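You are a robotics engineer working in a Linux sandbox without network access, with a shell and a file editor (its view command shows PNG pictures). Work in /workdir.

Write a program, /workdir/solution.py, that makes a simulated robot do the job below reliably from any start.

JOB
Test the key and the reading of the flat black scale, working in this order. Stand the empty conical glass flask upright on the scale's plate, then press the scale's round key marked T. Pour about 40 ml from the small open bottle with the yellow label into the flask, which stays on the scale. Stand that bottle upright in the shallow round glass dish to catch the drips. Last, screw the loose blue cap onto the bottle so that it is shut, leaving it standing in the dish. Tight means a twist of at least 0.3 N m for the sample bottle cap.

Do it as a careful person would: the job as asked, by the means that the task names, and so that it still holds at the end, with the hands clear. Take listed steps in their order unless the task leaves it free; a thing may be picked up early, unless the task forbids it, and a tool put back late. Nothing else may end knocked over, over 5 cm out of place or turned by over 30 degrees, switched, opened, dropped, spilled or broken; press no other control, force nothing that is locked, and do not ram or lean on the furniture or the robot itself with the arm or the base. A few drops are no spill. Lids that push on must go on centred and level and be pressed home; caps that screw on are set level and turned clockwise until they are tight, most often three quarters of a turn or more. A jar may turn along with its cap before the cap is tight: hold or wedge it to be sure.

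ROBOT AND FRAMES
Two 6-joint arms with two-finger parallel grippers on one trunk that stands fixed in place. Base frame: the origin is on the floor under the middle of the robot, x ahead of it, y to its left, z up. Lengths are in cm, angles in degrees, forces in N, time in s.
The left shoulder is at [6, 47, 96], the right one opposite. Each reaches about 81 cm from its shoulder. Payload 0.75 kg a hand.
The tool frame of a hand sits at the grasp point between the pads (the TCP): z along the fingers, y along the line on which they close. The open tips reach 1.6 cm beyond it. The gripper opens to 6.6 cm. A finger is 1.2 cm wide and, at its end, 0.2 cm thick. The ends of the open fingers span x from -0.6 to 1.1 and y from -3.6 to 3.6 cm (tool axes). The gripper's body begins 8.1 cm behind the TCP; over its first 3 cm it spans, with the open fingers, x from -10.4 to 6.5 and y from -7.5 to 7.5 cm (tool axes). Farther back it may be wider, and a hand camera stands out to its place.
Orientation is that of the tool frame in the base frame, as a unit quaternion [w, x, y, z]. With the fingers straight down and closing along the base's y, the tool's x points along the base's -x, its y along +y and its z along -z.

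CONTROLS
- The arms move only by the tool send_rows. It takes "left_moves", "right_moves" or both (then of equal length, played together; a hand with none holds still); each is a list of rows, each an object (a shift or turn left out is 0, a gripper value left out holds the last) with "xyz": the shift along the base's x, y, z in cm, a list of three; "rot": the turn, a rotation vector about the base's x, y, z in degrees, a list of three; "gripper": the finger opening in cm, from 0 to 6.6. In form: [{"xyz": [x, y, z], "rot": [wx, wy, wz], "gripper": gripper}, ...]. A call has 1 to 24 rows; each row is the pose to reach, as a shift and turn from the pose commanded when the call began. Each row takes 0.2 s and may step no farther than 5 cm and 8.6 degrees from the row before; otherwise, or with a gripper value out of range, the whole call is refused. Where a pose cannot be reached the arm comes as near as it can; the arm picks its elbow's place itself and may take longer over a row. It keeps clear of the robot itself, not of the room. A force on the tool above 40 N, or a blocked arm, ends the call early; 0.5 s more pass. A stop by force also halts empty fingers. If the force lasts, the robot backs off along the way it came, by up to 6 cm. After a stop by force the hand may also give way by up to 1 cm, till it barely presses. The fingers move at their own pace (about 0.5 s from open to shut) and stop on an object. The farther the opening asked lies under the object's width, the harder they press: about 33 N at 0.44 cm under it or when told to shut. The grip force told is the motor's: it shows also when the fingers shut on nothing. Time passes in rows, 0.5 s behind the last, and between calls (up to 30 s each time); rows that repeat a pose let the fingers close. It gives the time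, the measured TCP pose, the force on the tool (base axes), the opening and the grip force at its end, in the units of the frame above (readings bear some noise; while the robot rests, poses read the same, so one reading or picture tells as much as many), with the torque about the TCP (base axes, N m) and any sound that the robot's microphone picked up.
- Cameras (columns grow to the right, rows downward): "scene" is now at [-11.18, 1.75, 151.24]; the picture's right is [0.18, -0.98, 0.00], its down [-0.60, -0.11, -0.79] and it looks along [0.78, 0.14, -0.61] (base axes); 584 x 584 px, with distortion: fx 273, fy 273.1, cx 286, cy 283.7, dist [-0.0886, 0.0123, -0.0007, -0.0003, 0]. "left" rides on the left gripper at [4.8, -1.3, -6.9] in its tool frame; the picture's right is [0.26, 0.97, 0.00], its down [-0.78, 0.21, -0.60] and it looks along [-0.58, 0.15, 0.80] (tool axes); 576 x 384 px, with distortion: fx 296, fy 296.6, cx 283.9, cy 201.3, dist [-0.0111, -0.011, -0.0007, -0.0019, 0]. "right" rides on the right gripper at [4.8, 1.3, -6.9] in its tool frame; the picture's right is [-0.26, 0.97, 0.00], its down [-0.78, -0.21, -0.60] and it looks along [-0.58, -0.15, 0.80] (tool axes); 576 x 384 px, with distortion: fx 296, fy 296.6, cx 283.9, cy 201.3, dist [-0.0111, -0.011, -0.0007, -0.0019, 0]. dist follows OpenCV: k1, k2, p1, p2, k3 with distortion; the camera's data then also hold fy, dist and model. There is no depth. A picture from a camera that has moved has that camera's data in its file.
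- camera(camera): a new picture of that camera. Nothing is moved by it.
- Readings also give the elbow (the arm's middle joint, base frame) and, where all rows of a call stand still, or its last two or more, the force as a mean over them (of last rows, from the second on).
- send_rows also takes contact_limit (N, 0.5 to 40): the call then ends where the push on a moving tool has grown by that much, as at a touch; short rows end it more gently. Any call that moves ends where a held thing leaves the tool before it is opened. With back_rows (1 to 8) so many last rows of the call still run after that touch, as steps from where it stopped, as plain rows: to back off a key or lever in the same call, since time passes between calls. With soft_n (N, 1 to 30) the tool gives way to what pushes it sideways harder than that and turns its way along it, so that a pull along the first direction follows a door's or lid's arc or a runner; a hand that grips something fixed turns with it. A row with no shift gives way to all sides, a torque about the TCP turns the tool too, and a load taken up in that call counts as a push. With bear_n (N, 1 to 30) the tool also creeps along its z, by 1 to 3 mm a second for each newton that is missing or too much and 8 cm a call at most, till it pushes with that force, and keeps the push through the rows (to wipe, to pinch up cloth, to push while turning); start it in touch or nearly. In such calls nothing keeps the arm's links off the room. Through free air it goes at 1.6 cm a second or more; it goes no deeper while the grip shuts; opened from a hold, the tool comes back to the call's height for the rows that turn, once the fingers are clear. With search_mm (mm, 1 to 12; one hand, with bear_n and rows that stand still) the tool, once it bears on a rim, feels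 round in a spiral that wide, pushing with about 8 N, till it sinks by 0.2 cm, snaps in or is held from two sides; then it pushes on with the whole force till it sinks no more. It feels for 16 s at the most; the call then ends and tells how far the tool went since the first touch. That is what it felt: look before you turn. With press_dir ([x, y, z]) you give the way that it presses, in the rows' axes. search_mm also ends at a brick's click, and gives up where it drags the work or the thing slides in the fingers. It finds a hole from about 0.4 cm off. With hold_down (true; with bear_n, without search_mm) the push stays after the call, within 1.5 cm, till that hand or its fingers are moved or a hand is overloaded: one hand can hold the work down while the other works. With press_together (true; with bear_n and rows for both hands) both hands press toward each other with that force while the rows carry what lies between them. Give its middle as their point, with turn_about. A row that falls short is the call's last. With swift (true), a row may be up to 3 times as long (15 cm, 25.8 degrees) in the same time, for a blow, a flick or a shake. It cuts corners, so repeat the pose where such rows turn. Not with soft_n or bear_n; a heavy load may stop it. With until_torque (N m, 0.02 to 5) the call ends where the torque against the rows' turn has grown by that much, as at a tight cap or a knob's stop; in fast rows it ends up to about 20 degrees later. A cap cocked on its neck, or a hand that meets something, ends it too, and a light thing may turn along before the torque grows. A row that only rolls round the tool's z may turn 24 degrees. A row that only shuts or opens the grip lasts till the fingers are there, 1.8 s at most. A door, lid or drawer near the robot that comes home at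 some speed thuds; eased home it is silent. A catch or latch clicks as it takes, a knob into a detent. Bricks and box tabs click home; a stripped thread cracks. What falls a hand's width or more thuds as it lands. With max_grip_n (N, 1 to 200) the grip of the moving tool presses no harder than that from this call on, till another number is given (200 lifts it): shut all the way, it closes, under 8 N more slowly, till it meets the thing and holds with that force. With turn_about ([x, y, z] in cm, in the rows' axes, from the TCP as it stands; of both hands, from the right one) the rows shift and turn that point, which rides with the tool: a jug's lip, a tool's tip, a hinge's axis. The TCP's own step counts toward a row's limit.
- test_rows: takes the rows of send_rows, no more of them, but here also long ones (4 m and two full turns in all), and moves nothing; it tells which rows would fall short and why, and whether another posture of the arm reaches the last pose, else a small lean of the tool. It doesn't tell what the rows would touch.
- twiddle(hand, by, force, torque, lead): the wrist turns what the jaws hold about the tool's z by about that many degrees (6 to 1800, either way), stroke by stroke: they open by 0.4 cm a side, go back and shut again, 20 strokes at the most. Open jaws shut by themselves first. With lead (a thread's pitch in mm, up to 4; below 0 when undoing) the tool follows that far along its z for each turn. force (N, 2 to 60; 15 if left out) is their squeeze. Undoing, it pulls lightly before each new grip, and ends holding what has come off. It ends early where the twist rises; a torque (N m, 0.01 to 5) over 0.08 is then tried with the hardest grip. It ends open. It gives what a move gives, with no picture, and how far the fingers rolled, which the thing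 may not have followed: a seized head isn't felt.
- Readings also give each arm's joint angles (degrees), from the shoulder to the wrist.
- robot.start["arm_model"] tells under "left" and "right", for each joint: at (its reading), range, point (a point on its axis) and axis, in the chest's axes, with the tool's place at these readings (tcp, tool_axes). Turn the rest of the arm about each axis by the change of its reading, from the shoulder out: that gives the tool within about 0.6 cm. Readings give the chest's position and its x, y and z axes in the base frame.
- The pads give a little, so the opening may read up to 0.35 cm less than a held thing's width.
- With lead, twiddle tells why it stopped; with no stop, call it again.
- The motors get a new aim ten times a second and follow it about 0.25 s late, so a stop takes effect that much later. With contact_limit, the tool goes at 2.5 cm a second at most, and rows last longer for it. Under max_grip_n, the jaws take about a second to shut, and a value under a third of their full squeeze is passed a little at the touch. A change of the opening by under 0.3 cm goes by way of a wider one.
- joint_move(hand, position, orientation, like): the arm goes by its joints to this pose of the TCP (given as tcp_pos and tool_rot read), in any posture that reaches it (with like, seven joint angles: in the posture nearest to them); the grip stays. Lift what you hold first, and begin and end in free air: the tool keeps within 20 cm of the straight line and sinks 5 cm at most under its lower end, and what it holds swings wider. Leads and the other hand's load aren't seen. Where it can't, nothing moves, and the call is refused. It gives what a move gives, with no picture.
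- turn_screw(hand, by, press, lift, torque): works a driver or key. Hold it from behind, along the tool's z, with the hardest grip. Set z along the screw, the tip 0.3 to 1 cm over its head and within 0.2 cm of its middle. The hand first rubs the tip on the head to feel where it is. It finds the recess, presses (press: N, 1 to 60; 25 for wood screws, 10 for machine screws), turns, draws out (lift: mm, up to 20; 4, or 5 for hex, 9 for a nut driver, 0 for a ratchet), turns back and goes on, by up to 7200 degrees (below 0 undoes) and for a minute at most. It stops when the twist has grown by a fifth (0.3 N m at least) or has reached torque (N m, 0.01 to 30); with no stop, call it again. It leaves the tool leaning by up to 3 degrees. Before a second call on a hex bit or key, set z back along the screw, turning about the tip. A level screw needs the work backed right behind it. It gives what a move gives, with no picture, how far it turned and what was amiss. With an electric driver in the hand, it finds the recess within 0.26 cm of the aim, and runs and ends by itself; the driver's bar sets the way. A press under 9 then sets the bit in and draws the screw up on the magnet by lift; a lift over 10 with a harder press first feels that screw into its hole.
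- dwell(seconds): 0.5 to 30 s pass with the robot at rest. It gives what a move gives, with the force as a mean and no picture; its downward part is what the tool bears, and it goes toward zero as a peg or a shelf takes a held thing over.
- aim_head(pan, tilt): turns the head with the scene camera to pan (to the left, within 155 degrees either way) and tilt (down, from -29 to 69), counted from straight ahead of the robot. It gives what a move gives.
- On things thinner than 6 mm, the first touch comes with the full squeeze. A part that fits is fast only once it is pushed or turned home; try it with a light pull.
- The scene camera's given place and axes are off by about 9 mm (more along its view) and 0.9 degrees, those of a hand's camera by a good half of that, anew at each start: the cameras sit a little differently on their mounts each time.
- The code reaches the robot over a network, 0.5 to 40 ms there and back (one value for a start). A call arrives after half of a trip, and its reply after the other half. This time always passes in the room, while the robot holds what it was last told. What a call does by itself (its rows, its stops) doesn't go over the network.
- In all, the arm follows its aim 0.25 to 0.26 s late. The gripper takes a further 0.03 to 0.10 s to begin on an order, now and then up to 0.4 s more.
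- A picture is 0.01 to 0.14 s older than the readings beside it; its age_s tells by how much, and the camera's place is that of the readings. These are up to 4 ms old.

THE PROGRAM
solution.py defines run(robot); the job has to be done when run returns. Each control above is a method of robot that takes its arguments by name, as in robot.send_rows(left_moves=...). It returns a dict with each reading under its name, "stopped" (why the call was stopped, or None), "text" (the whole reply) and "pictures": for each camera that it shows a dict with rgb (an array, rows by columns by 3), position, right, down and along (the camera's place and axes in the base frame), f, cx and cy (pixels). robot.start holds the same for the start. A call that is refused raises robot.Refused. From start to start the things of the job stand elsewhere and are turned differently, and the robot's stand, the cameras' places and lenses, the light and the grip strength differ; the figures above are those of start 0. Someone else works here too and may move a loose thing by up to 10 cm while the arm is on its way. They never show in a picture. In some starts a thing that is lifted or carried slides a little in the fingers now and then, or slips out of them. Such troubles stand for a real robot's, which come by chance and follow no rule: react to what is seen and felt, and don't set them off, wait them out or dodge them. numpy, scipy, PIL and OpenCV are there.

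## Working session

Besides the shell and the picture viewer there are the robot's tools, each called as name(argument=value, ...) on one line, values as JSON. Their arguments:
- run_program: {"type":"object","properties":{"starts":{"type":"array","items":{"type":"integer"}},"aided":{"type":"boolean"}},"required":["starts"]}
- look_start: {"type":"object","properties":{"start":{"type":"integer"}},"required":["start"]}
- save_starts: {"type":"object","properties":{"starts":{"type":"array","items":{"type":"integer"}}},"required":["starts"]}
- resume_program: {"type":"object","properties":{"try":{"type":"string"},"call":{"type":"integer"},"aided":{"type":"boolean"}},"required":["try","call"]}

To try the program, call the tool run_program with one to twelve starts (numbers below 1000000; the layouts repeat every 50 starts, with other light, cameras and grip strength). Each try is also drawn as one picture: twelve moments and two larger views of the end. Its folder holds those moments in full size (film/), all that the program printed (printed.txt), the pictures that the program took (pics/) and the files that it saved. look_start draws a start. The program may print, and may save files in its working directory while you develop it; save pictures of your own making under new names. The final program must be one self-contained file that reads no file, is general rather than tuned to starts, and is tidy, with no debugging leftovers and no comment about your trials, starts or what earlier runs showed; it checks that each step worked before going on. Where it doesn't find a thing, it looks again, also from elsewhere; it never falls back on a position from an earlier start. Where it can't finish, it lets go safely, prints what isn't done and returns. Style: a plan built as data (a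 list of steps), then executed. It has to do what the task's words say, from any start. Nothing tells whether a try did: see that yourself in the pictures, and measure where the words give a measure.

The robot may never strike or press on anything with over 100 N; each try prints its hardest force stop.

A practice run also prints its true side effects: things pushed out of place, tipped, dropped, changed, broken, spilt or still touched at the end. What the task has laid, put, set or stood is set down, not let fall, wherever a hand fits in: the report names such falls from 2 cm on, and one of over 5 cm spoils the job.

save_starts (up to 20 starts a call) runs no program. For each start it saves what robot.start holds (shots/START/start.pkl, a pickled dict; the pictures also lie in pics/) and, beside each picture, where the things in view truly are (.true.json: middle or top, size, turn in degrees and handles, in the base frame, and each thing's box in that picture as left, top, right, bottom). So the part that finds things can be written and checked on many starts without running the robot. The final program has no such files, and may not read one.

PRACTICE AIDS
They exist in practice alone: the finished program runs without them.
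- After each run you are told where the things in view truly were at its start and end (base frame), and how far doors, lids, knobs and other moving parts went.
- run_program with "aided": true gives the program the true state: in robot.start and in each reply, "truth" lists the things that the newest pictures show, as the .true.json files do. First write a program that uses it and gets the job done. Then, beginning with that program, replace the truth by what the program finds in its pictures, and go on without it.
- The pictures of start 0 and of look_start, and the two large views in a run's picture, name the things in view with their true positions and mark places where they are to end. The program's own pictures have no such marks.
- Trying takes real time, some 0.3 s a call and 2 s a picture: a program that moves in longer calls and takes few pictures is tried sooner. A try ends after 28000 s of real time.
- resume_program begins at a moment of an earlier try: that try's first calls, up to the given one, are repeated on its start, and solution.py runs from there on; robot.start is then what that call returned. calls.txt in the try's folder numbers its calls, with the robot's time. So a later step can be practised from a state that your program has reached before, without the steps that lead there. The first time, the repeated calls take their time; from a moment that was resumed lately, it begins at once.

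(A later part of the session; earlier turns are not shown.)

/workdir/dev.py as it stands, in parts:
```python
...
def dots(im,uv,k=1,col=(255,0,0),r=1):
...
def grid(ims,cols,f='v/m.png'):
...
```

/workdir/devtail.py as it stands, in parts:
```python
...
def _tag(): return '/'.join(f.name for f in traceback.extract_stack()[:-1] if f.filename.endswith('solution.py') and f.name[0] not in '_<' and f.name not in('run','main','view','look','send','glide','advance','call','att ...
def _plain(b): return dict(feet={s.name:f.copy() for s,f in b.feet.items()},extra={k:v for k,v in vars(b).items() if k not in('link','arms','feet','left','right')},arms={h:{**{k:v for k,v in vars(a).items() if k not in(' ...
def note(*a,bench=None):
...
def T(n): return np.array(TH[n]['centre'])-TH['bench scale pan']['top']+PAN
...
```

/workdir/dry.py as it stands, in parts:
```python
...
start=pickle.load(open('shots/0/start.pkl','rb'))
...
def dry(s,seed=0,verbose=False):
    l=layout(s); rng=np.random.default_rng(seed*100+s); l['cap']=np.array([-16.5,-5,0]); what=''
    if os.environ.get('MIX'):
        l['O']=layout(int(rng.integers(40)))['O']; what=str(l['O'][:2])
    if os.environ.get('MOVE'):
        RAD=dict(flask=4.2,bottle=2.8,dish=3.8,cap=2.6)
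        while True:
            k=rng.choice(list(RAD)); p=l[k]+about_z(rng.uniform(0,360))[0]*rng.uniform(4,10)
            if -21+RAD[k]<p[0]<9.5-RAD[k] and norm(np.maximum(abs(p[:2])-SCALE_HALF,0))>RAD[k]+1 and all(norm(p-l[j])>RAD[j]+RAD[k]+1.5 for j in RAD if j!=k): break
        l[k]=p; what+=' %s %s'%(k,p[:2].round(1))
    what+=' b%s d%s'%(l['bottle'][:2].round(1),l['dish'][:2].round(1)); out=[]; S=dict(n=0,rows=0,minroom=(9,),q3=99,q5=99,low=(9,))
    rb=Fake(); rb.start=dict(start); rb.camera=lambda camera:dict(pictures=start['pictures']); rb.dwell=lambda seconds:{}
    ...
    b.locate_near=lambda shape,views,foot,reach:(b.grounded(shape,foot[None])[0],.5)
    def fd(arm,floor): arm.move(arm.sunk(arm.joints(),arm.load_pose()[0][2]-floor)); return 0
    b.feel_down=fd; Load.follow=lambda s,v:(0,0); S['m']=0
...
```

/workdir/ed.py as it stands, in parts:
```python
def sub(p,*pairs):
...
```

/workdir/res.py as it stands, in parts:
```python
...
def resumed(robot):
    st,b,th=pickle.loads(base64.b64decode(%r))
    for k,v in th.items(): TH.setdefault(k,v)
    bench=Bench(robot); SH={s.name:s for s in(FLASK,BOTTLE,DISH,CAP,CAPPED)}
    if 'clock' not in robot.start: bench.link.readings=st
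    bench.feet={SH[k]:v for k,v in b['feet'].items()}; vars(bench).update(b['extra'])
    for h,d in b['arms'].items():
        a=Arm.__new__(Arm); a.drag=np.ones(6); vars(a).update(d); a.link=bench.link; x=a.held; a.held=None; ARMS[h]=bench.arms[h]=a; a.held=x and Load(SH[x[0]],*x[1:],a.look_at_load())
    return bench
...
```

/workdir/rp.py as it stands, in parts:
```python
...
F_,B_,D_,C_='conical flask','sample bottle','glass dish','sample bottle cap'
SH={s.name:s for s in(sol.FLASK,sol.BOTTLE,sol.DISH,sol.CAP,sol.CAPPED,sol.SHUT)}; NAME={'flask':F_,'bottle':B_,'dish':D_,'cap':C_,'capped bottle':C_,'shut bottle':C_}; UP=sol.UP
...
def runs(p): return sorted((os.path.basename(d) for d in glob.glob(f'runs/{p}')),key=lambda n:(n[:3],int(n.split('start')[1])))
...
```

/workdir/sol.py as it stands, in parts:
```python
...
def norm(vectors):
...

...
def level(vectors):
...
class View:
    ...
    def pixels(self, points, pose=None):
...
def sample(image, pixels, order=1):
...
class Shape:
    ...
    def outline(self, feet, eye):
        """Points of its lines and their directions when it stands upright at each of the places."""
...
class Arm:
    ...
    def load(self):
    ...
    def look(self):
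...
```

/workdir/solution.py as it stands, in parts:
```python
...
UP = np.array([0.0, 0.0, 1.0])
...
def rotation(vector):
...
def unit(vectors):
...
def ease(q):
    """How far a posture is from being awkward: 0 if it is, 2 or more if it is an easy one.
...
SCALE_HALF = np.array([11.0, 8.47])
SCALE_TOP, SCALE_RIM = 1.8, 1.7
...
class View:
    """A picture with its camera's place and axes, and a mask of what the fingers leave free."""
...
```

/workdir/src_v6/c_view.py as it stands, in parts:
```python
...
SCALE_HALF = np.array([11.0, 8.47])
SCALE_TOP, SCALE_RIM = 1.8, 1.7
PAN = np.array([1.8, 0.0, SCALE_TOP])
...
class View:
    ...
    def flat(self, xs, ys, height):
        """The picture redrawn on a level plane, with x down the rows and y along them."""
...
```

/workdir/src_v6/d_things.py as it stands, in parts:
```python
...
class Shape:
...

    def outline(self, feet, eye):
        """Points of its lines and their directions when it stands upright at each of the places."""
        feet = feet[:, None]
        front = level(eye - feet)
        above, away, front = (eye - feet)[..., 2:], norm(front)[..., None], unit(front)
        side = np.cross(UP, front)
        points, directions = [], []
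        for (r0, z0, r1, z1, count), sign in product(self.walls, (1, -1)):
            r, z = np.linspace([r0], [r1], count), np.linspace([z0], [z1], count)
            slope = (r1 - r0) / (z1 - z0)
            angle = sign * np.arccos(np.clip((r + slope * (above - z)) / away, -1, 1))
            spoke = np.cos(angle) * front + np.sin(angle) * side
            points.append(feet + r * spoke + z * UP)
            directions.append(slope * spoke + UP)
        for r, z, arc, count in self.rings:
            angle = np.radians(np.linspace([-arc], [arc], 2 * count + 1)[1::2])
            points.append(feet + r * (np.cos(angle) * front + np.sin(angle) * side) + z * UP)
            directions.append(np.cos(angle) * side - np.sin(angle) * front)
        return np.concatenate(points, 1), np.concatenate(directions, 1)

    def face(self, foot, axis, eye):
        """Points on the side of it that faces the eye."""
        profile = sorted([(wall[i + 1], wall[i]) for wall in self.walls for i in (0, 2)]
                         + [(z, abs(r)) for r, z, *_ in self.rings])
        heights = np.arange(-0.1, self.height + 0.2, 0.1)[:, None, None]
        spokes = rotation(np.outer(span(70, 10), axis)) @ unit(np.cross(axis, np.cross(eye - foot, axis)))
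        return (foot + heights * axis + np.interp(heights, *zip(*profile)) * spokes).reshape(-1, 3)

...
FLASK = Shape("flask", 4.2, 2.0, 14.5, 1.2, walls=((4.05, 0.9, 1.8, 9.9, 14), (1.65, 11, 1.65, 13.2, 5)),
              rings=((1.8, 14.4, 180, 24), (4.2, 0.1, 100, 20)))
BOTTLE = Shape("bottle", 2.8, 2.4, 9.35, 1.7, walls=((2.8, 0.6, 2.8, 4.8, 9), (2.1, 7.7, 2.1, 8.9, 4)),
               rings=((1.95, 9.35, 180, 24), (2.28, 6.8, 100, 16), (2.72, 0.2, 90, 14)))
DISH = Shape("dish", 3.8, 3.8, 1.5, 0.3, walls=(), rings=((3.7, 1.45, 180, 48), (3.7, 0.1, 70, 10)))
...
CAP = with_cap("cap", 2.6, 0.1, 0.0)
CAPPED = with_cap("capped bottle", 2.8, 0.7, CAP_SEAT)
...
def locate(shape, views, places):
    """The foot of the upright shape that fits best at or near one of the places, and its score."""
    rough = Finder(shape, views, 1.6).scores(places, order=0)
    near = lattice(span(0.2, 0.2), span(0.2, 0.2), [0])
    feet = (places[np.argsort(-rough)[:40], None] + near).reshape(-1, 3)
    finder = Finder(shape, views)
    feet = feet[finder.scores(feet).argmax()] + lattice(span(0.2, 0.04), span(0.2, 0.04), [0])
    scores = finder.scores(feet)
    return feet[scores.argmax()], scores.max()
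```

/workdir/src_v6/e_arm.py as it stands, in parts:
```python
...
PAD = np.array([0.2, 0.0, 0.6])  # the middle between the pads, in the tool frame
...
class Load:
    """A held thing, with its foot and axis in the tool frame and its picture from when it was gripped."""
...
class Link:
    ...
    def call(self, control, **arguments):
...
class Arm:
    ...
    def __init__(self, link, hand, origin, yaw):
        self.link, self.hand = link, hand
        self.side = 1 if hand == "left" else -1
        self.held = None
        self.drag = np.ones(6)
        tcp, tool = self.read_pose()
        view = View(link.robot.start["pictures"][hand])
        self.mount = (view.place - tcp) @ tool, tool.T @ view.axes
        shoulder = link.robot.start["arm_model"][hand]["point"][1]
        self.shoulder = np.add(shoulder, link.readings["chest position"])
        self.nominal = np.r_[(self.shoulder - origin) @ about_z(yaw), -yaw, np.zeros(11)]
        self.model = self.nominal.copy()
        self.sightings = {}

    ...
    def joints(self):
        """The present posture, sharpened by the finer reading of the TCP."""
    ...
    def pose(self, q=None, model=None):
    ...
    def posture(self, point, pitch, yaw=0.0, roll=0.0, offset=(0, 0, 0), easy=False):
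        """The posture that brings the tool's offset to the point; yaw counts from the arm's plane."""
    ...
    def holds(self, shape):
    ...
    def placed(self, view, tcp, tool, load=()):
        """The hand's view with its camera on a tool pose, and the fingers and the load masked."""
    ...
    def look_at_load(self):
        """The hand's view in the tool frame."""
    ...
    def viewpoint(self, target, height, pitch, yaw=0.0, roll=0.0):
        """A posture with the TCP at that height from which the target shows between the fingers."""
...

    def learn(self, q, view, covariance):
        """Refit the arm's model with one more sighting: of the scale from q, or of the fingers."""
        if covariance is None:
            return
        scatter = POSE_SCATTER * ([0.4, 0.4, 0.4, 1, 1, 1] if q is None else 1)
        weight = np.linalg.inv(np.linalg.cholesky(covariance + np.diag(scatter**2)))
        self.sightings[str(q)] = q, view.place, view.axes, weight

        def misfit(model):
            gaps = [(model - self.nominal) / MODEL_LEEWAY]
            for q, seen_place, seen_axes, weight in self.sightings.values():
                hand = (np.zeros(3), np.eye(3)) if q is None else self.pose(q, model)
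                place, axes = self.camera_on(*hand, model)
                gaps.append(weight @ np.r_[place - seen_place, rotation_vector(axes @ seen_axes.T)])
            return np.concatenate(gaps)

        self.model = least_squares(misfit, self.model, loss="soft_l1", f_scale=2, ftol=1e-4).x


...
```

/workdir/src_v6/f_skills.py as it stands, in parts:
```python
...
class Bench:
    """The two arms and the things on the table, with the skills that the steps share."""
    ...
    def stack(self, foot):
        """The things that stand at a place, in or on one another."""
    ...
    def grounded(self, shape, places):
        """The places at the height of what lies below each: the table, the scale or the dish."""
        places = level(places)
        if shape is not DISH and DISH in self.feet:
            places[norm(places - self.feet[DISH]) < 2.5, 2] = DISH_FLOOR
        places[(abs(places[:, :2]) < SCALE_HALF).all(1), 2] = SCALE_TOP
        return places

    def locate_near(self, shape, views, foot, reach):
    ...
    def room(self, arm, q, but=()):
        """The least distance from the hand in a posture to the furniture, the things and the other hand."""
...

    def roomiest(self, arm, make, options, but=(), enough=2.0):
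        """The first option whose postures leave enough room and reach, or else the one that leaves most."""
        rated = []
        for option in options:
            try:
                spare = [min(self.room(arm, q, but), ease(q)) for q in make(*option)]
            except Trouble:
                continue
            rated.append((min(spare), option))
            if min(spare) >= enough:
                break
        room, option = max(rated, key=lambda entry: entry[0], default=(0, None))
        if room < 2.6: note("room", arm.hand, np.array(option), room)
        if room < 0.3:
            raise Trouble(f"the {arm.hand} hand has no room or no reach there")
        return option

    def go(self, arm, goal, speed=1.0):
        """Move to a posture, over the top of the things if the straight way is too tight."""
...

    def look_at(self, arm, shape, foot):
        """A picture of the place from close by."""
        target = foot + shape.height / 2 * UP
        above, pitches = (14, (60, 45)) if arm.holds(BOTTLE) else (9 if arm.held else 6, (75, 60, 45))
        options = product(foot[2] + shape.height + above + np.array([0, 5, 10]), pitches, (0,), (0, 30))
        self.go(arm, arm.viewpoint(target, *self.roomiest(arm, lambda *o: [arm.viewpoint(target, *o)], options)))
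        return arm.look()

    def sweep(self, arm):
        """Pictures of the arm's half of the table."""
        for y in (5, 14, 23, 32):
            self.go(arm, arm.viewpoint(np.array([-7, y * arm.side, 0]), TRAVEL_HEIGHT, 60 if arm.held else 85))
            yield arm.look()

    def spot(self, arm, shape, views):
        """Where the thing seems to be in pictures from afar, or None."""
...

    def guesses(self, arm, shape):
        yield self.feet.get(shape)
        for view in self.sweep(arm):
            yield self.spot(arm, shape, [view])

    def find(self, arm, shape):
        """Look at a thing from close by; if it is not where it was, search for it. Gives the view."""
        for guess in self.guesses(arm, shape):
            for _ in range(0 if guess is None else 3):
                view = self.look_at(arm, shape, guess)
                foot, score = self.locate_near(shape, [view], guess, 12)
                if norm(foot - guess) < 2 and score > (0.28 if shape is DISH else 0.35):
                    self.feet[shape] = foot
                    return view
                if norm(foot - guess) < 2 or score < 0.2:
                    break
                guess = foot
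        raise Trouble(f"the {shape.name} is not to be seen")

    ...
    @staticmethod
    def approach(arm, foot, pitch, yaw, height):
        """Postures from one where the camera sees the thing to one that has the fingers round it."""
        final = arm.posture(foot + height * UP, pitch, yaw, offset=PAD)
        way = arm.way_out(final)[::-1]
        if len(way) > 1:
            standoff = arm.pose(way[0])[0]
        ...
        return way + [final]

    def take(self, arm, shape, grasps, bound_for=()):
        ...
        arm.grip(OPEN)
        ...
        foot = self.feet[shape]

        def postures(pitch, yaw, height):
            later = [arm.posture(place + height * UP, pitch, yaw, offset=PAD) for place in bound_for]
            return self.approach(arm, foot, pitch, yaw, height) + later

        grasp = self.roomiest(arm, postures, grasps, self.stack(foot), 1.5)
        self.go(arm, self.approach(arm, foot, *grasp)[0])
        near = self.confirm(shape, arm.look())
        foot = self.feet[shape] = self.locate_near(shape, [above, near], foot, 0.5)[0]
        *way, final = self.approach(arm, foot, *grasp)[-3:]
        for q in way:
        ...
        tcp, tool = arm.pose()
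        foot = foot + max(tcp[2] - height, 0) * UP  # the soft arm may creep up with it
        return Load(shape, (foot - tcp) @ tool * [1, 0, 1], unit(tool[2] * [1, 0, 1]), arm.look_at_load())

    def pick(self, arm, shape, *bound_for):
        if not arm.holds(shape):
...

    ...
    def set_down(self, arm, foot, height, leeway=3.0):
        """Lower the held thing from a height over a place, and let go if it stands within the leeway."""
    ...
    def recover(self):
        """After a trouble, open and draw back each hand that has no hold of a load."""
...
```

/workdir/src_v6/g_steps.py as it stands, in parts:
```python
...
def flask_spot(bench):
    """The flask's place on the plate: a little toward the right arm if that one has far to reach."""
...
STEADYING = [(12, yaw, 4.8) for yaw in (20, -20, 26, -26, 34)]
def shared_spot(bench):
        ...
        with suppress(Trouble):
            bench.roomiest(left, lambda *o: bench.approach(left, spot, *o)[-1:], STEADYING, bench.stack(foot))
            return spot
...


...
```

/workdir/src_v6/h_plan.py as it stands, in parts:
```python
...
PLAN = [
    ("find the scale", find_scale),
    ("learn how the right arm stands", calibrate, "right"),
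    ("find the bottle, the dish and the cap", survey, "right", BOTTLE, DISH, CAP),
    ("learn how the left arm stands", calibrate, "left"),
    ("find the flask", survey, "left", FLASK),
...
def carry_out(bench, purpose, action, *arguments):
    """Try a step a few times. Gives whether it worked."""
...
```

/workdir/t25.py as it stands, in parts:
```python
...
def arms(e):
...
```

```bash
cd /workdir; cat src/[a-z]_*.py > sol.py; cat > t53.py <<'E'
"""visible share vs score in find views"""
from t25 import *
from collections import defaultdict
from multiprocessing import Pool
import re
def one(n):
    out=[]
    try: L=load(n)
    except Exception: return out
    for line in open(f'runs/{n}/notes.txt'):
        m=re.match(r'(\d+) \S+\s+loc (\S*find/locate_near) (.*?) \[(.*?)\] (\S+) err \[(.*?)\]',line)
        if not m: continue
        e=L[int(m[1])-1]
        if e['name']!='camera': continue
        a=arms(e)[e['args']['camera']]; v=a.look(); S=SH[m[3]]; foot=np.array(m[4].split(),float); err=np.array(m[6].split(),float)
        true=foot-level(err)
        vis=sample(v.free,v.pixels(S.outline(true[None],v.place)[0][0]),0).mean()
        out.append((n,int(m[1]),S.name,a.held.shape.name if a.held else '-',vis,float(m[5]),norm(level(err)),norm(true-v.place)))
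    return out
with Pool(8) as p: R=sum(p.map(one,sum((runs(x) for x in sys.argv[1].split(',')),[])),[])
pickle.dump(R,open('v/vis.pkl','wb'))
G=defaultdict(list)
for r in R: G[r[2],r[3]].append(r)
for k,g in G.items():
    a=np.array([r[4:] for r in g]); print(k,len(g),'vis',np.percentile(a[:,0],[0,5,25,50,100]),'score',np.percentile(a[:,1],[0,5,25,50]),'err',np.percentile(a[:,2],[50,90]),'dist',np.percentile(a[:,3],[0,50,100]))
    for r in sorted(g,key=lambda r:r[4])[:5]: print('   ',r[0],r[1],np.array(r[4:]))
E
python3 t53.py '040*,042*,043*,044*'
```

```text
('flask', '-') 162 vis [0.73 1.   1.   1.   1.  ] score [0.5  0.52 0.57 0.59] err [0.17 0.35] dist [28.01 32.91 44.33]
    042_start167 64 [ 0.73  0.5   0.07 28.35]
    042_start152 58 [ 0.85  0.56  0.12 28.25]
    042_start170 58 [ 0.87  0.55  0.14 28.01]
    040_start63 58 [ 1.    0.6   0.11 32.68]
    040_start63 60 [ 1.    0.62  0.11 28.96]
('bottle', '-') 154 vis [0. 0. 1. 1. 1.] score [0.15 0.2  0.24 0.51] err [ 0.24 34.05] dist [21.92 24.44 46.45]
    044_start151 201 [ 0.    0.23 28.81 45.83]
    044_start151 211 [ 0.    0.21 36.11 44.52]
    044_start151 219 [ 0.    0.2  36.05 44.46]
    044_start151 244 [ 0.    0.21 28.95 45.78]
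    044_start151 254 [ 0.    0.22 36.14 44.66]
('dish', 'bottle') 53 vis [0.   0.37 0.76 0.84 1.  ] score [0.21 0.27 0.43 0.5 ] err [0.22 0.32] dist [15.47 27.6  29.02]
    040_start83 165 [ 0.    0.22 15.07 15.47]
    040_start83 163 [ 0.07  0.21 19.76 15.7 ]
    040_start83 167 [ 0.12  0.22 20.8  15.95]
    040_start83 159 [ 0.53  0.31  0.3  19.73]
    040_start83 170 [ 0.55  0.34  0.26 20.  ]
('cap', '-') 83 vis [0. 0. 1. 1. 1.] score [0.04 0.05 0.21 0.51] err [ 0.13 20.65] dist [14.42 17.03 23.73]
    042_start172 245 [ 0.    0.05 20.62 14.85]
    042_start172 261 [ 0.    0.06 20.59 14.59]
    042_start172 271 [ 0.    0.05 20.66 14.74]
    042_start172 279 [ 0.    0.05 20.72 14.5 ]
    042_start172 291 [ 0.    0.05 20.57 14.7 ]
('bottle', 'cap') 50 vis [0.76 0.91 1.   1.   1.  ] score [0.36 0.44 0.54 0.56] err [0.16 0.27] dist [27.36 28.56 31.2 ]
    040_start77 188 [ 0.76  0.41  0.03 31.2 ]
    044_start177 185 [ 0.78  0.42  0.13 29.87]
    043_start189 231 [ 0.88  0.46  0.13 28.03]
    042_start155 193 [ 0.95  0.54  0.17 28.56]
    042_start155 207 [ 0.95  0.53  0.18 28.68]
('capped bottle', '-') 189 vis [1. 1. 1. 1. 1.] score [0.2  0.52 0.54 0.55] err [0.09 0.32] dist [23.58 25.25 38.67]
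    040_start63 205 [ 1.    0.54  0.13 25.18]
    040_start63 209 [ 1.    0.54  0.13 25.4 ]
    040_start63 228 [ 1.    0.56  0.11 25.19]
    040_start63 232 [ 1.    0.57  0.18 36.36]
    040_start63 249 [ 1.    0.55  0.21 27.58]
('shut bottle', '-') 99 vis [1. 1. 1. 1. 1.] score [0.11 0.13 0.52 0.54] err [0.08 0.27] dist [23.37 24.68 26.46]
    040_start63 322 [ 1.    0.12  4.58 25.91]
    040_start63 332 [ 1.    0.12  4.56 26.35]
    040_start63 342 [ 1.    0.11  3.1  25.8 ]
    040_start63 352 [ 1.    0.11  4.6  26.03]
    040_start63 362 [ 1.    0.11  3.08 25.73]
('flask', 'bottle') 2 vis [0.65 0.66 0.71 0.78 0.91] score [0.4  0.41 0.43 0.45] err [0.27 0.4 ] dist [39.14 40.9  42.65]
    043_start185 138 [ 0.65  0.4   0.1  39.14]
    043_start185 140 [ 0.91  0.5   0.44 42.65]
```

```bash
cd /workdir; grep -l "left the tool" runs/*/notes.txt runs/*/printed.txt 2>/dev/null | sed 's/\/[a-z]*.txt//' | sort -u | while read d; do echo "== $d"; [ -f $d/notes.txt ] && grep -A4 -m1 "left the tool" $d/notes.txt | cut -c1-190; done
```

```text
== runs/026_start21
73 135s STOPPED stand_flask/set_down/go stopped in row 14 (left hand): the held thing left the tool; the commanded pose is now the measured one
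73 135s TROUBLE the left arm stopped in row 14 (left hand): the held thing left the tool; the commanded pose is now the measured one
73 135s CRASH  UP, yaw), speed=0.6)
    ~~~~~~~^^^^^^^^^^^^^^^^^^^^^^^^^^^^^^^^^^^^^^^^^^^^^^^^^^^^^
  File "solution.py", line 721, in go
== runs/037_start68
117 204s STOPPED pour/play stopped in row 17 (right hand): the held thing left the tool; the commanded pose is now the measured one
117 204s HEARD pour/play thud
117 204s TROUBLE the right arm stopped in row 17 (right hand): the held thing left the tool; the commanded pose is now the measured one
117 204s STEP pour
122 211s   read 0 [0.91 0.96]
== runs/039_start53
127 217s STOPPED pour/play stopped in row 16 (right hand): the held thing left the tool; the commanded pose is now the measured one
127 217s HEARD pour/play thud
127 217s TROUBLE the right arm stopped in row 16 (right hand): the held thing left the tool; the commanded pose is now the measured one
127 217s STEP pour
127 217s   moved sample bottle [-1.8  1.8  0. ] 90
== runs/042_start152
119 207s STOPPED pour/play stopped in row 11 (right hand): the held thing left the tool; the commanded pose is now the measured one
119 207s TROUBLE the right arm stopped in row 11 (right hand): the held thing left the tool; the commanded pose is now the measured one
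119 207s STEP pour
124 214s   read 0 [0.91 0.96]
126 215s   read 0 [0.91 0.96]
== runs/044_start151
172 297s STOPPED pour/play stopped in row 15 (right hand): the held thing left the tool; the commanded pose is now the measured one
172 297s TROUBLE the right arm stopped in row 15 (right hand): the held thing left the tool; the commanded pose is now the measured one
172 297s STEP pour
177 303s   loc pour/flask_shifted/in_place/locate_near flask [ 1.81 -0.28  1.8 ] 0.49 err [ 0.31 -0.18  0.05]
178 303s   read 0 [0.92 0.97]
== runs/046_start40
== runs/046_start46
```

```bash
cd /workdir; cat > t54.py <<'E'
from t25 import *
for n,k in (('037_start68',117),('039_start53',127),('042_start152',119),('044_start151',172),('026_start21',73)):
    L=load(n); print('==',n); h='left' if n[:3]=='026' else 'right'; nm=F_ if h=='left' else B_
    O=None
    for i in range(k-6,min(k+12,len(L)+1)):
        e=L[i-1]; s=e['state']; th={t['name']:t for t in e['r'].get('truth',[])}
        if 'bench scale pan' in th: O=np.array(th['bench scale pan']['top'])-PAN
        try:
            a=arms(e)[h]; p=a.pose(); pad=p[0]+p[1]@PAD; ex='pad %s dir %s'%(pad,p[1][:,2])
        except Exception: ex=''
        b=th.get(nm); rows=e['args'].get(h+'_moves')
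        print(i,'%.1f'%s['clock'],e['tag'][-16:],len(rows) if rows else '-','op %.2f f %.0f'%(s[h+'_opening'],s[h+'_gripper_force']),ex, b and O is not None and (np.array(b['centre'])-O,b['tilt']),e['r'].get('heard',''),'STOP' if e['r']['stopped'] else '')
E
python3 t54.py
```

```text
== 037_start68
111 194.6 r/pick/take/play 3 op 6.60 f 0 pad [  6.61 -22.89   2.86] dir [ 0.83  0.25 -0.5 ] (array([  6.6, -22.9,   4.7]), 0)  
112 195.8 r/pick/take/play 3 op 6.60 f 0 pad [  6.57 -22.79   3.  ] dir [ 0.83  0.26 -0.5 ] (array([  6.6, -22.9,   4.7]), 0)  
113 197.1 r/pick/take/grip 3 op 5.54 f 28 pad [  6.55 -22.78   3.09] dir [ 0.83  0.26 -0.5 ] (array([  6.5, -22.9,   4.8]), 0)  
114 197.1 ake/look_at_load - op 5.54 f 28 pad [  6.55 -22.78   3.09] dir [ 0.83  0.26 -0.5 ] (array([  6.5, -22.9,   4.8]), 0)  
115 199.5 pour/pick/play 9 op 5.54 f 28 pad [  6.55 -22.65   7.2 ] dir [ 0.83  0.26 -0.49] (array([  6.5, -22.8,   8.9]), 1)  
116 199.5 oad/look_at_load - op 5.54 f 28 pad [  6.55 -22.65   7.2 ] dir [ 0.83  0.26 -0.49] (array([  6.5, -22.8,   8.9]), 1)  
117 204.5 pour/play 17 op 0.00 f 22 pad [  6.52 -22.8   18.24] dir [ 0.84  0.26 -0.48] (array([  4.2, -16.3,   2.8]), 90) thud STOP
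118 205.6 ver/release/play 3 op 0.00 f 22 pad [  6.5  -22.81  18.2 ] dir [ 0.84  0.26 -0.48] (array([  4.2, -16.3,   2.8]), 90)  
119 207.1 ver/release/grip 3 op 6.60 f 0 pad [  6.51 -22.75  18.23] dir [ 0.84  0.26 -0.48] (array([  4.2, -16.3,   2.8]), 90)  
120 208.9 ver/release/play 6 op 6.60 f 0 pad [  3.21 -23.77  19.9 ] dir [ 0.84  0.26 -0.48] (array([  4.2, -16.3,   2.8]), 90)  
121 210.6 ver/release/play 6 op 6.60 f 0 pad [ -0.13 -24.71  21.73] dir [ 0.84  0.26 -0.48] (array([  4.2, -16.3,   2.8]), 90)  
122 210.6 pour/weigh/watch - op 6.60 f 0 pad [ -0.13 -24.71  21.73] dir [ 0.84  0.26 -0.48] (array([  4.2, -16.3,   2.8]), 90)  
123 212.2 pour/weigh - op 6.60 f 0 pad [ -0.16 -24.73  21.7 ] dir [ 0.84  0.26 -0.48] (array([  4.2, -16.3,   2.8]), 90)  
124 212.2 pour/weigh - op 6.60 f 0 pad [ -0.16 -24.73  21.7 ] dir [ 0.84  0.26 -0.48] (array([  4.2, -16.3,   2.8]), 90)  
125 216.5 /look_at/go/play 18 op 6.60 f 0 pad [-11.24 -15.49  21.2 ] dir [ 0.15  0.2  -0.97] (array([  4.2, -16.3,   2.8]), 90)  
126 216.5 our/find/look_at - op 6.60 f 0 pad [-11.24 -15.49  21.2 ] dir [ 0.15  0.2  -0.97] (array([  4.2, -16.3,   2.8]), 90)  
127 217.7 r/pick/take/grip 3 op 6.60 f 0 pad [-11.24 -15.47  21.22] dir [ 0.15  0.21 -0.97] (array([  4.2, -16.3,   2.8]), 90)  
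128 220.5 /look_at/go/play 11 op 6.60 f 0 pad [  0.84 -24.92  14.5 ] dir [ 0.21  0.15 -0.97] (array([  4.2, -16.3,   2.8]), 90)  
== 039_start53
121 206.4 r/pick/take/grip 3 op 5.41 f 28 pad [  6.77 -28.8    2.87] dir [ 0.85  0.17 -0.5 ] (array([  6.5, -28.9,   4.7]), 0)  
122 206.4 ake/look_at_load - op 5.41 f 28 pad [  6.77 -28.8    2.87] dir [ 0.85  0.17 -0.5 ] (array([  6.5, -28.9,   4.7]), 0)  
123 208.7 pour/pick/play 9 op 5.41 f 28 pad [  6.83 -28.95   6.2 ] dir [ 0.85  0.16 -0.5 ] (array([  6.6, -29. ,   8. ]), 0)  
124 208.7 oad/look_at_load - op 5.41 f 28 pad [  6.83 -28.95   6.2 ] dir [ 0.85  0.16 -0.5 ] (array([  6.6, -29. ,   8. ]), 0)  
125 213.1 pour/play 18 op 5.41 f 28 pad [  6.82 -28.98  17.68] dir [ 0.85  0.15 -0.5 ] (array([  6.6, -29. ,  19.5]), 1)  
126 213.1 oad/look_at_load - op 5.41 f 28 pad [  6.82 -28.98  17.68] dir [ 0.85  0.15 -0.5 ] (array([  6.6, -29. ,  19.5]), 1)  
127 217.1 pour/play 17 op 0.00 f 22 pad [ 10.88 -17.89  19.33] dir [ 0.88  0.33 -0.34] (array([  4.7, -24.8,   2.8]), 90) thud STOP
128 218.2 ver/release/play 3 op 0.00 f 21 pad [ 10.88 -17.89  19.33] dir [ 0.88  0.33 -0.34] (array([  2.9, -23. ,   2.8]), 90)  
129 219.8 ver/release/grip 3 op 6.60 f 0 pad [ 10.9  -17.91  19.41] dir [ 0.88  0.32 -0.34] (array([  2.9, -23. ,   2.8]), 90)  
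130 221.5 ver/release/play 6 op 6.60 f 0 pad [  7.46 -19.33  20.67] dir [ 0.88  0.32 -0.34] (array([  2.9, -23. ,   2.8]), 90)  
131 223.3 ver/release/play 6 op 6.60 f 0 pad [  3.89 -20.64  22.  ] dir [ 0.88  0.32 -0.34] (array([  2.9, -23. ,   2.8]), 90)  
132 223.3 pour/weigh/watch - op 6.60 f 0 pad [  3.89 -20.64  22.  ] dir [ 0.88  0.32 -0.34] (array([  2.9, -23. ,   2.8]), 90)  
133 224.9 pour/weigh - op 6.60 f 0 pad [  3.84 -20.66  22.01] dir [ 0.88  0.32 -0.34] (array([  2.9, -23. ,   2.8]), 90)  
134 224.9 pour/weigh - op 6.60 f 0 pad [  3.84 -20.66  22.01] dir [ 0.88  0.32 -0.34] (array([  2.9, -23. ,   2.8]), 90)  
135 229.3 /look_at/go/play 19 op 6.60 f 0 pad [-11.54 -15.39  21.29] dir [ 0.15  0.2  -0.97] (array([  2.9, -23. ,   2.8]), 90)  
136 229.3 our/find/look_at - op 6.60 f 0 pad [-11.54 -15.39  21.29] dir [ 0.15  0.2  -0.97] (array([  2.9, -23. ,   2.8]), 90)  
137 230.6 r/pick/take/grip 3 op 6.60 f 0 pad [-11.54 -15.37  21.31] dir [ 0.15  0.2  -0.97] (array([  2.9, -23. ,   2.8]), 90)  
138 233.3 /look_at/go/play 11 op 6.60 f 0 pad [  3.31 -22.82  15.1 ] dir [ 0.23  0.16 -0.96] (array([  2.9, -23. ,   2.8]), 90)  
== 042_start152
113 199.2 r/pick/take/play 6 op 6.55 f 0 pad [  1.58 -22.39   3.38] dir [ 0.85  0.21 -0.49] (array([  1.3, -22.5,   4.7]), 0)  
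114 200.4 r/pick/take/play 3 op 6.55 f 0 pad [  1.56 -22.48   3.18] dir [ 0.84  0.2  -0.5 ] (array([  1.3, -22.5,   4.7]), 0)  
115 201.8 r/pick/take/grip 3 op 5.43 f 33 pad [  1.57 -22.46   3.19] dir [ 0.84  0.2  -0.49] (array([  1.3, -22.6,   4.7]), 0)  
116 201.8 ake/look_at_load - op 5.43 f 33 pad [  1.57 -22.46   3.19] dir [ 0.84  0.2  -0.49] (array([  1.3, -22.6,   4.7]), 0)  
117 204.2 pour/pick/play 9 op 5.43 f 33 pad [  1.55 -22.38   6.74] dir [ 0.84  0.21 -0.49] (array([  1.3, -22.5,   8.2]), 0)  
118 204.2 oad/look_at_load - op 5.43 f 33 pad [  1.55 -22.38   6.74] dir [ 0.84  0.21 -0.49] (array([  1.3, -22.5,   8.2]), 0)  
119 207.1 pour/play 15 op 0.00 f 23 pad [  1.94 -22.74  16.79] dir [ 0.87  0.19 -0.46] (array([  2.3, -22.3,   4.7]), 0)  STOP
120 208.3 ver/release/play 3 op 0.00 f 24 pad [  1.91 -22.7   16.69] dir [ 0.86  0.19 -0.46] (array([  2.3, -22.3,   4.7]), 0)  
121 210.3 ver/release/grip 3 op 6.59 f 0 pad [  1.96 -22.77  16.78] dir [ 0.87  0.19 -0.46] (array([  2.3, -22.3,   4.7]), 0)  
122 212.0 ver/release/play 6 op 6.59 f 0 pad [ -1.53 -23.54  19.18] dir [ 0.87  0.19 -0.46] (array([  2.3, -22.3,   4.7]), 0)  
123 213.8 ver/release/play 6 op 6.59 f 0 pad [ -5.01 -24.39  20.06] dir [ 0.86  0.19 -0.46] (array([  2.3, -22.3,   4.7]), 0)  
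124 213.8 pour/weigh/watch - op 6.59 f 0 pad [ -5.01 -24.39  20.06] dir [ 0.86  0.19 -0.46] (array([  2.3, -22.3,   4.7]), 0)  
125 215.4 pour/weigh - op 6.59 f 0 pad [ -5.04 -24.4   20.07] dir [ 0.86  0.19 -0.46] (array([  2.3, -22.3,   4.7]), 0)  
126 215.4 pour/weigh - op 6.59 f 0 pad [ -5.04 -24.4   20.07] dir [ 0.86  0.19 -0.46] (array([  2.3, -22.3,   4.7]), 0)  
127 219.7 /look_at/go/play 18 op 6.59 f 0 pad [-17.32 -18.17  21.44] dir [ 0.18  0.19 -0.97] (array([  2.3, -22.3,   4.7]), 0)  
128 219.7 our/find/look_at - op 6.59 f 0 pad [-17.32 -18.17  21.44] dir [ 0.18  0.19 -0.97] (array([  2.3, -22.3,   4.7]), 0)  
129 220.9 r/pick/take/grip 3 op 6.59 f 0 pad [-17.34 -18.14  21.46] dir [ 0.18  0.19 -0.97] (array([  2.3, -22.3,   4.7]), 0)  
130 223.5 /look_at/go/play 10 op 6.59 f 0 pad [ -4.97 -25.22  14.88] dir [ 0.22  0.14 -0.97] (array([  2.3, -22.3,   4.7]), 0)  
== 044_start151
166 288.3 r/pick/take/play 3 op 6.59 f 0 pad [  2.77 -23.33   3.08] dir [ 0.87  0.01 -0.5 ] (array([  2.8, -23.6,   4.7]), 0)  
167 289.5 r/pick/take/play 3 op 6.59 f 0 pad [  2.91 -23.63   3.07] dir [ 0.87  0.01 -0.5 ] (array([  2.8, -23.6,   4.7]), 0)  
168 290.8 r/pick/take/grip 3 op 5.50 f 33 pad [  2.9  -23.61   3.09] dir [ 0.87  0.   -0.5 ] (array([  2.8, -23.8,   4.7]), 0)  
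169 290.8 ake/look_at_load - op 5.50 f 33 pad [  2.9  -23.61   3.09] dir [ 0.87  0.   -0.5 ] (array([  2.8, -23.8,   4.7]), 0)  
170 293.2 pour/pick/play 9 op 5.50 f 33 pad [  2.9  -23.7    6.64] dir [ 0.87  0.   -0.5 ] (array([  2.8, -23.9,   8.2]), 0)  
171 293.2 oad/look_at_load - op 5.50 f 33 pad [  2.9  -23.7    6.64] dir [ 0.87  0.   -0.5 ] (array([  2.8, -23.9,   8.2]), 0)  
172 296.9 pour/play 19 op 0.00 f 26 pad [  3.14 -24.    17.09] dir [ 0.88 -0.01 -0.47] (array([ 10. , -27.3,   3.2]), 84)  STOP
173 298.1 ver/release/play 3 op 0.00 f 26 pad [  3.11 -24.04  17.04] dir [ 0.88 -0.02 -0.47] (array([ 10. , -27.3,   3.2]), 84)  
174 299.6 ver/release/grip 3 op 6.59 f 0 pad [  3.17 -24.01  17.18] dir [ 0.89 -0.02 -0.46] (array([ 10. , -27.3,   3.2]), 84)  
175 301.4 ver/release/play 6 op 6.59 f 0 pad [ -0.29 -24.1   18.82] dir [ 0.88 -0.02 -0.47] (array([ 10. , -27.3,   3.2]), 84)  
176 303.1 ver/release/play 6 op 6.59 f 0 pad [ -3.9  -23.75  20.56] dir [ 0.88 -0.02 -0.47] (array([ 10. , -27.3,   3.2]), 84)  
177 303.1 sk_shifted/watch - op 6.59 f 0 pad [ -3.9  -23.75  20.56] dir [ 0.88 -0.02 -0.47] (array([ 10. , -27.3,   3.2]), 84)  
178 303.1 pour/weigh/watch - op 6.59 f 0 pad [ -3.9  -23.75  20.56] dir [ 0.88 -0.02 -0.47] (array([ 10. , -27.3,   3.2]), 84)  
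179 304.8 pour/weigh - op 6.59 f 0 pad [ -3.93 -23.77  20.52] dir [ 0.88 -0.02 -0.47] (array([ 10. , -27.3,   3.2]), 84)  
180 304.8 pour/weigh - op 6.59 f 0 pad [ -3.93 -23.77  20.52] dir [ 0.88 -0.02 -0.47] (array([ 10. , -27.3,   3.2]), 84)  
181 309.3 /look_at/go/play 19 op 6.59 f 0 pad [-8.93 -6.79 21.29] dir [ 0.19  0.16 -0.97] (array([ 10. , -27.3,   3.2]), 84)  
182 309.3 our/find/look_at - op 6.59 f 0 pad [-8.93 -6.79 21.29] dir [ 0.19  0.16 -0.97] (array([ 10. , -27.3,   3.2]), 84)  
183 310.6 r/pick/take/grip 3 op 6.59 f 0 pad [-8.92 -6.78 21.32] dir [ 0.19  0.16 -0.97] (array([ 10. , -27.3,   3.2]), 84)  
== 026_start21
67 127.3 _flask/pick/take 4 op 6.60 f 0 pad [-0.63 35.84 13.53] dir [ 0.76 -0.1  -0.64] (array([-0.8, 35.9,  7.2]), 0)  
68 128.7 _flask/pick/take 4 op 6.60 f 0 pad [-0.59 35.88 13.4 ] dir [ 0.76 -0.09 -0.65] (array([-0.8, 35.9,  7.2]), 0)  
69 130.0 k/pick/take/grip 3 op 3.56 f 33 pad [-0.56 35.87 13.43] dir [ 0.76 -0.09 -0.64] (array([-0.8, 35.9,  7.3]), 0)  
70 130.0 stand_flask/pick - op 3.56 f 33 pad [-0.56 35.87 13.43] dir [ 0.76 -0.09 -0.64] (array([-0.8, 35.9,  7.3]), 0)  
71 131.7 stand_flask/pick 6 op 3.56 f 33 pad [-0.5  35.69 15.02] dir [ 0.74 -0.09 -0.67] (array([-0.9, 35.8,  8.9]), 2)  
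72 131.7 stand_flask/pick - op 3.56 f 33 pad [-0.5  35.69 15.02] dir [ 0.74 -0.09 -0.67] (array([-0.9, 35.8,  8.9]), 2)  
73 134.9 lask/set_down/go 17 op 0.00 f 23 pad [ 3.85 20.75 18.53] dir [ 0.67 -0.32 -0.67] (array([ 3.1, 27.2,  7.2]), 0)  STOP
```

```bash
cd /workdir; python3 - <<'E'
from ed import sub
sub('src/d_things.py',
(('    def outline(self, feet, eye):','    def face('),
'''    def lean(self, feet):
        """Its turn from upright at each place: it leans outward where the scale's edge is under its foot."""
        beyond = level(feet - feet.clip(-np.r_[SCALE_HALF, 0], np.r_[SCALE_HALF, 0]))
        gap = norm(beyond)[..., None]
        angle = np.degrees(np.arctan2(SCALE_TOP, gap + self.radius)) * (gap < self.radius - 0.5)
        return angle * np.cross(UP, unit(beyond))

    def outline(self, feet, eye):
        """Points of its lines and their directions when it stands at each of the places."""
        turns = rotation(self.lean(feet))
        eyes = (eye - feet)[:, None] @ turns
        above, away, front = eyes[..., 2:], norm(level(eyes))[..., None], unit(level(eyes))
        side = np.cross(UP, front)
        points, directions = [], []
        for (r0, z0, r1, z1, count), sign in product(self.walls, (1, -1)):
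            r, z = np.linspace([r0], [r1], count), np.linspace([z0], [z1], count)
            slope = (r1 - r0) / (z1 - z0)
            angle = sign * np.arccos(np.clip((r + slope * (above - z)) / away, -1, 1))
            spoke = np.cos(angle) * front + np.sin(angle) * side
            points.append(r * spoke + z * UP)
            directions.append(slope * spoke + UP)
        for r, z, arc, count in self.rings:
            angle = np.radians(np.linspace([-arc], [arc], 2 * count + 1)[1::2])
            points.append(r * (np.cos(angle) * front + np.sin(angle) * side) + z * UP)
            directions.append(np.cos(angle) * side - np.sin(angle) * front)
        points, directions = (np.concatenate(part, 1) @ turns.transpose(0, 2, 1) for part in (points, directions))
        return feet[:, None] + points, directions

'''),
('''"""The foot of the upright shape that fits best''','''"""The foot of the standing shape that fits best'''))
sub('src/e_arm.py',
('''        view = View(link.robot.start["pictures"][hand])
''','''        view = self.first_view = View(link.robot.start["pictures"][hand])
'''),
('''    def learn(self, q, view, covariance):''','''    def shown(self, q, shape, foot):
        """The share of a standing thing's outline that the camera would show from a posture."""
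        view = self.placed(self.first_view, *self.pose(q), self.load())
        return sample(view.free, view.pixels(shape.outline(foot[None], view.place)[0]), 0).mean()

    def learn(self, q, view, covariance):'''))
sub('src/f_skills.py',
('''        """The places at the height of what lies below each: the table, the scale or the dish."""
        places = level(places)
''','''        """The places at the height of what lies below each: the table, the scale, its edge or the dish."""
        places = level(places)
        places[:, 2] = shape.radius * np.sin(np.radians(norm(shape.lean(places))))
'''),
('''    def roomiest(self, arm, make, options, but=(), enough=2.0):
        """The first option whose postures leave enough room and reach, or else the one that leaves most."""
''','''    def roomiest(self, arm, make, options, but=(), enough=2.0, merit=ease):
        """The first option whose postures have enough room and merit, or else the one that has most."""
'''),
('min(self.room(arm, q, but), ease(q))','min(self.room(arm, q, but), merit(q))'),
(('    def look_at(self','    def sweep('),
'''    def look_at(self, arm, shape, foot, yaw):
        """A picture of the place from close by, in which the fingers and their load hide little of it."""
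        target = foot + shape.height / 2 * UP
        above, pitches = (14, (60, 45, 32)) if arm.holds(BOTTLE) else (9 if arm.held else 6, (75, 60, 45, 32))
        options = product((yaw, 0), foot[2] + shape.height + above + np.array([0, 5, 10]), (0, 30), pitches)

        def postures(yaw, height, roll, pitch):
            return [arm.viewpoint(target, height, pitch, yaw, roll)]

        def merit(q):
            return min(ease(q), 3.3 * arm.shown(q, shape, foot) ** 2)

        self.go(arm, *postures(*self.roomiest(arm, postures, options, merit=merit)))
        return arm.look()

'''),
(('    def guesses(self','                foot, score = self.locate_near(shape, [view], guess, 12)'),
'''    def guesses(self, arm, shape):
        """Where to look for a thing, and with what yaw."""
        for yaw in (0, 25, -25):
            yield self.feet.get(shape), yaw
        for view in self.sweep(arm):
            yield self.spot(arm, shape, [view]), 0

    def find(self, arm, shape):
        """Look at a thing from close by; if it is not where it was, search for it. Gives the view."""
        for guess, yaw in self.guesses(arm, shape):
            for _ in range(0 if guess is None else 3):
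                view = self.look_at(arm, shape, guess, yaw)
'''),
('''    def approach(arm, foot, pitch, yaw, height):
        """Postures from one where the camera sees the thing to one that has the fingers round it."""
        final = arm.posture(foot + height * UP, pitch, yaw, offset=PAD)
''','''    def approach(arm, shape, foot, pitch, yaw, height):
        """Postures from one where the camera sees the thing to one that has the fingers round it."""
        final = arm.posture(foot + height * shape.axis(foot), pitch, yaw, offset=PAD)
'''),
('return self.approach(arm, foot, pitch, yaw, height) + later','return self.approach(arm, shape, foot, pitch, yaw, height) + later'),
('self.go(arm, self.approach(arm, foot, *grasp)[0])','self.go(arm, self.approach(arm, shape, foot, *grasp)[0])'),
('*way, final = self.approach(arm, foot, *grasp)[-3:]','*way, final = self.approach(arm, shape, foot, *grasp)[-3:]'),
(('        foot = foot + max(tcp[2] - height, 0) * UP','    def pick('),
'''        axis = unit(shape.axis(foot) @ tool * [1, 0, 1])
        foot = foot + max(tcp[2] - height, 0) * UP  # the soft arm may creep up with it
        return Load(shape, (foot - tcp) @ tool * [1, 0, 1], axis, arm.look_at_load())

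'''))
sub('src/d_things.py',('''    def outline(self, feet, eye):''','''    def axis(self, foot):
        return rotation(self.lean(foot)) @ UP

    def outline(self, feet, eye):'''))
sub('src/g_steps.py',('bench.approach(left, spot, *o)[-1:], STEADYING, bench.stack(foot))','bench.approach(left, CAPPED, spot, *o)[-1:], STEADYING, bench.stack(foot))'))
sub('devtail.py',("not in('link','sightings','held')","not in('link','sightings','held','first_view')"))
sub('res.py',("a.link=bench.link; x=a.held","a.link=bench.link; a.first_view=bench.link.view(h); x=a.held"))
sub('dry.py',("""    def fd(arm,floor)""","""    def la(arm,shape,foot,yaw):
        for y in eval(os.environ.get('YAWS','(0,)')):
            Bench.look_at(b,arm,shape,foot,y); v=arm.shown(arm.joints(),shape,foot)
            if v<float(os.environ.get('VIS',.77)): out.append('vis %s/%s y%d %.2f'%(shape.name,arm.held and arm.held.shape.name,y,v))
    b.look_at=la
    def fd(arm,floor)"""),("rng.integers(40)","rng.integers(50)"))
E
./build.sh devtail.py; cp runs/046_start40/solution.py solution.py; time N=TROUBLE python3 dry.py 0:50 1
```

```text
real	0m43.558s
user	1m23.062s
sys	0m0.474s
```

```bash
cd /workdir; cat > t55.py <<'E'
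from t25 import *
L=load('044_start177')
e=[e for e in L if e['name']=='camera' and 'sweep' in e['tag']][0]
a=arms(e)['right']; v=a.look()
xs=np.arange(14,-14,-.04); ys=np.arange(11,-11,-.04)
im=np.dstack([v.flat(xs,ys,1.75)]*3); im=np.ascontiguousarray((255*(im/255)**.5).astype(np.uint8))
for r,col in ((2.0,(255,0,0)),):
    P=[]
    for k,(sx,sy) in enumerate(((1,1),(-1,1),(-1,-1),(1,-1))):
        for t in np.radians(np.linspace(0,90,10)+90*k): P.append((SCALE_HALF-r)*[sx,sy]+r*np.array([np.cos(t),np.sin(t)]))
    P=np.array(P); dots(im,np.c_[(11-P[:,1])/.04,(14-P[:,0])/.04],1,col)
grid([im],1)
E
python3 t55.py
```

```text
(no output)
```

View /workdir/v/m.png

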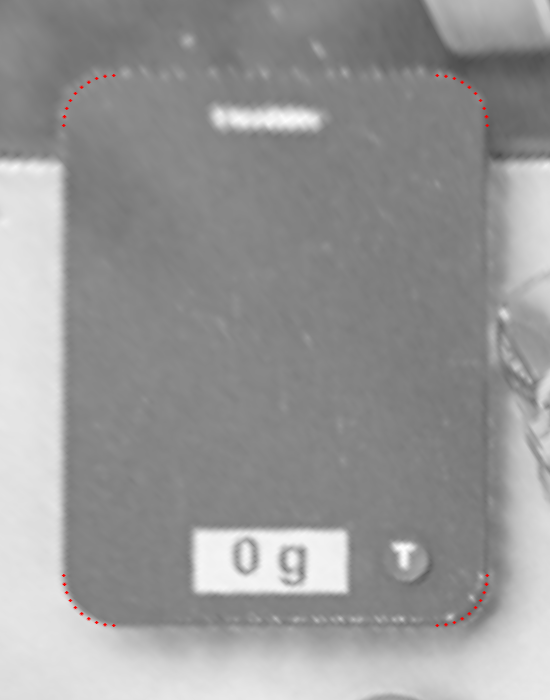

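```bash
cd /workdir; python3 - <<'E'
from ed import sub
sub('src/c_view.py',('SCALE_TOP, SCALE_RIM = 1.8, 1.7','SCALE_TOP, SCALE_RIM, SCALE_CORNER = 1.8, 1.7, 2.2'))
sub('src/d_things.py',
(('        beyond = level(feet - feet.clip','        angle = np.degrees(np.arctan2(SCALE_TOP'),
'''        core = np.r_[SCALE_HALF - SCALE_CORNER, 0]
        beyond = level(feet - feet.clip(-core, core))
        gap = norm(beyond)[..., None] - SCALE_CORNER
'''),
('* (gap < self.radius - 0.5)','* (gap > 0) * (gap < self.radius - 0.5)'))
E
cat > e20.py <<'E'

def main(robot):
    """stand the flask on the scale's edge on purpose, then let the plan's own step recover it"""
    bench=Bench(robot)
    for step in PLAN[:5]: carry_out(bench,*step)
    rng=np.random.default_rng(int(1e3*abs(bench.feet[FLASK][1])))
    for gap in rng.permutation([0.7,2.0,3.2])[:2]:
        spot=np.array([rng.uniform(-8,4),8.47+gap,SCALE_TOP])
        try:
            bench.pick(bench.left,FLASK,spot+2.7*UP); bench.set_down(bench.left,spot,2.7)
        except Trouble as t: print('setup',t); bench.recover()
        bench.link.call('dwell',seconds=2); bench.link.view('scene')
        print('propped',gap,T(F_),TH[F_]['tilt'])
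        ok=carry_out(bench,*PLAN[5]); print(ok,T(F_)-flask_spot(bench),TH[F_]['tilt'])
E
./build.sh devtail.py e20.py
cat > t56.py <<'E'
from t25 import *
import time
L=load('044_start177')
es=[e for e in L if e['name']=='camera' and 'sweep' in e['tag']][:4]
vs=[arms(e)['right'].look() for e in es]
b=Bench.__new__(Bench); b.feet={}
for S in (BOTTLE,DISH,CAP):
    t=time.time(); print(b.spot(arms(es[0])['right'],S,vs),time.time()-t)
E
python3 t56.py; grep -m3 'survey/spot' runs/044_start177/notes.txt;  MOVE=1 MIX=1 YAWS="(0,25,-25)" N=TROUBLE python3 dry.py 0:50 2 | cut -c1-330
```

```text
[ -6.84 -14.62   0.  ] 0.46552300453186035
[  1.34 -26.24   0.  ] 0.3253815174102783
[-16.46  -4.96   0.  ] 0.40418529510498047
27 53s   loc survey/spot bottle [ -6.84 -14.62   0.  ] 0.44 err [ 0.26  0.08 -0.03]
27 53s   loc survey/spot dish [  1.34 -26.24   0.  ] 0.47 err [0.34 0.06 0.05]
27 53s   loc survey/spot cap [-16.46  -4.96   0.  ] 0.38 err [0.04 0.04 0.05]
7 [49. 10.] bottle [ -4.4 -22.8] b[ -4.4 -22.8] d[-16.4 -15.3] q3 59 q5 17 1.1 lay_cap pick  | room right [ 60.   -60.     1.45] 0.7
```

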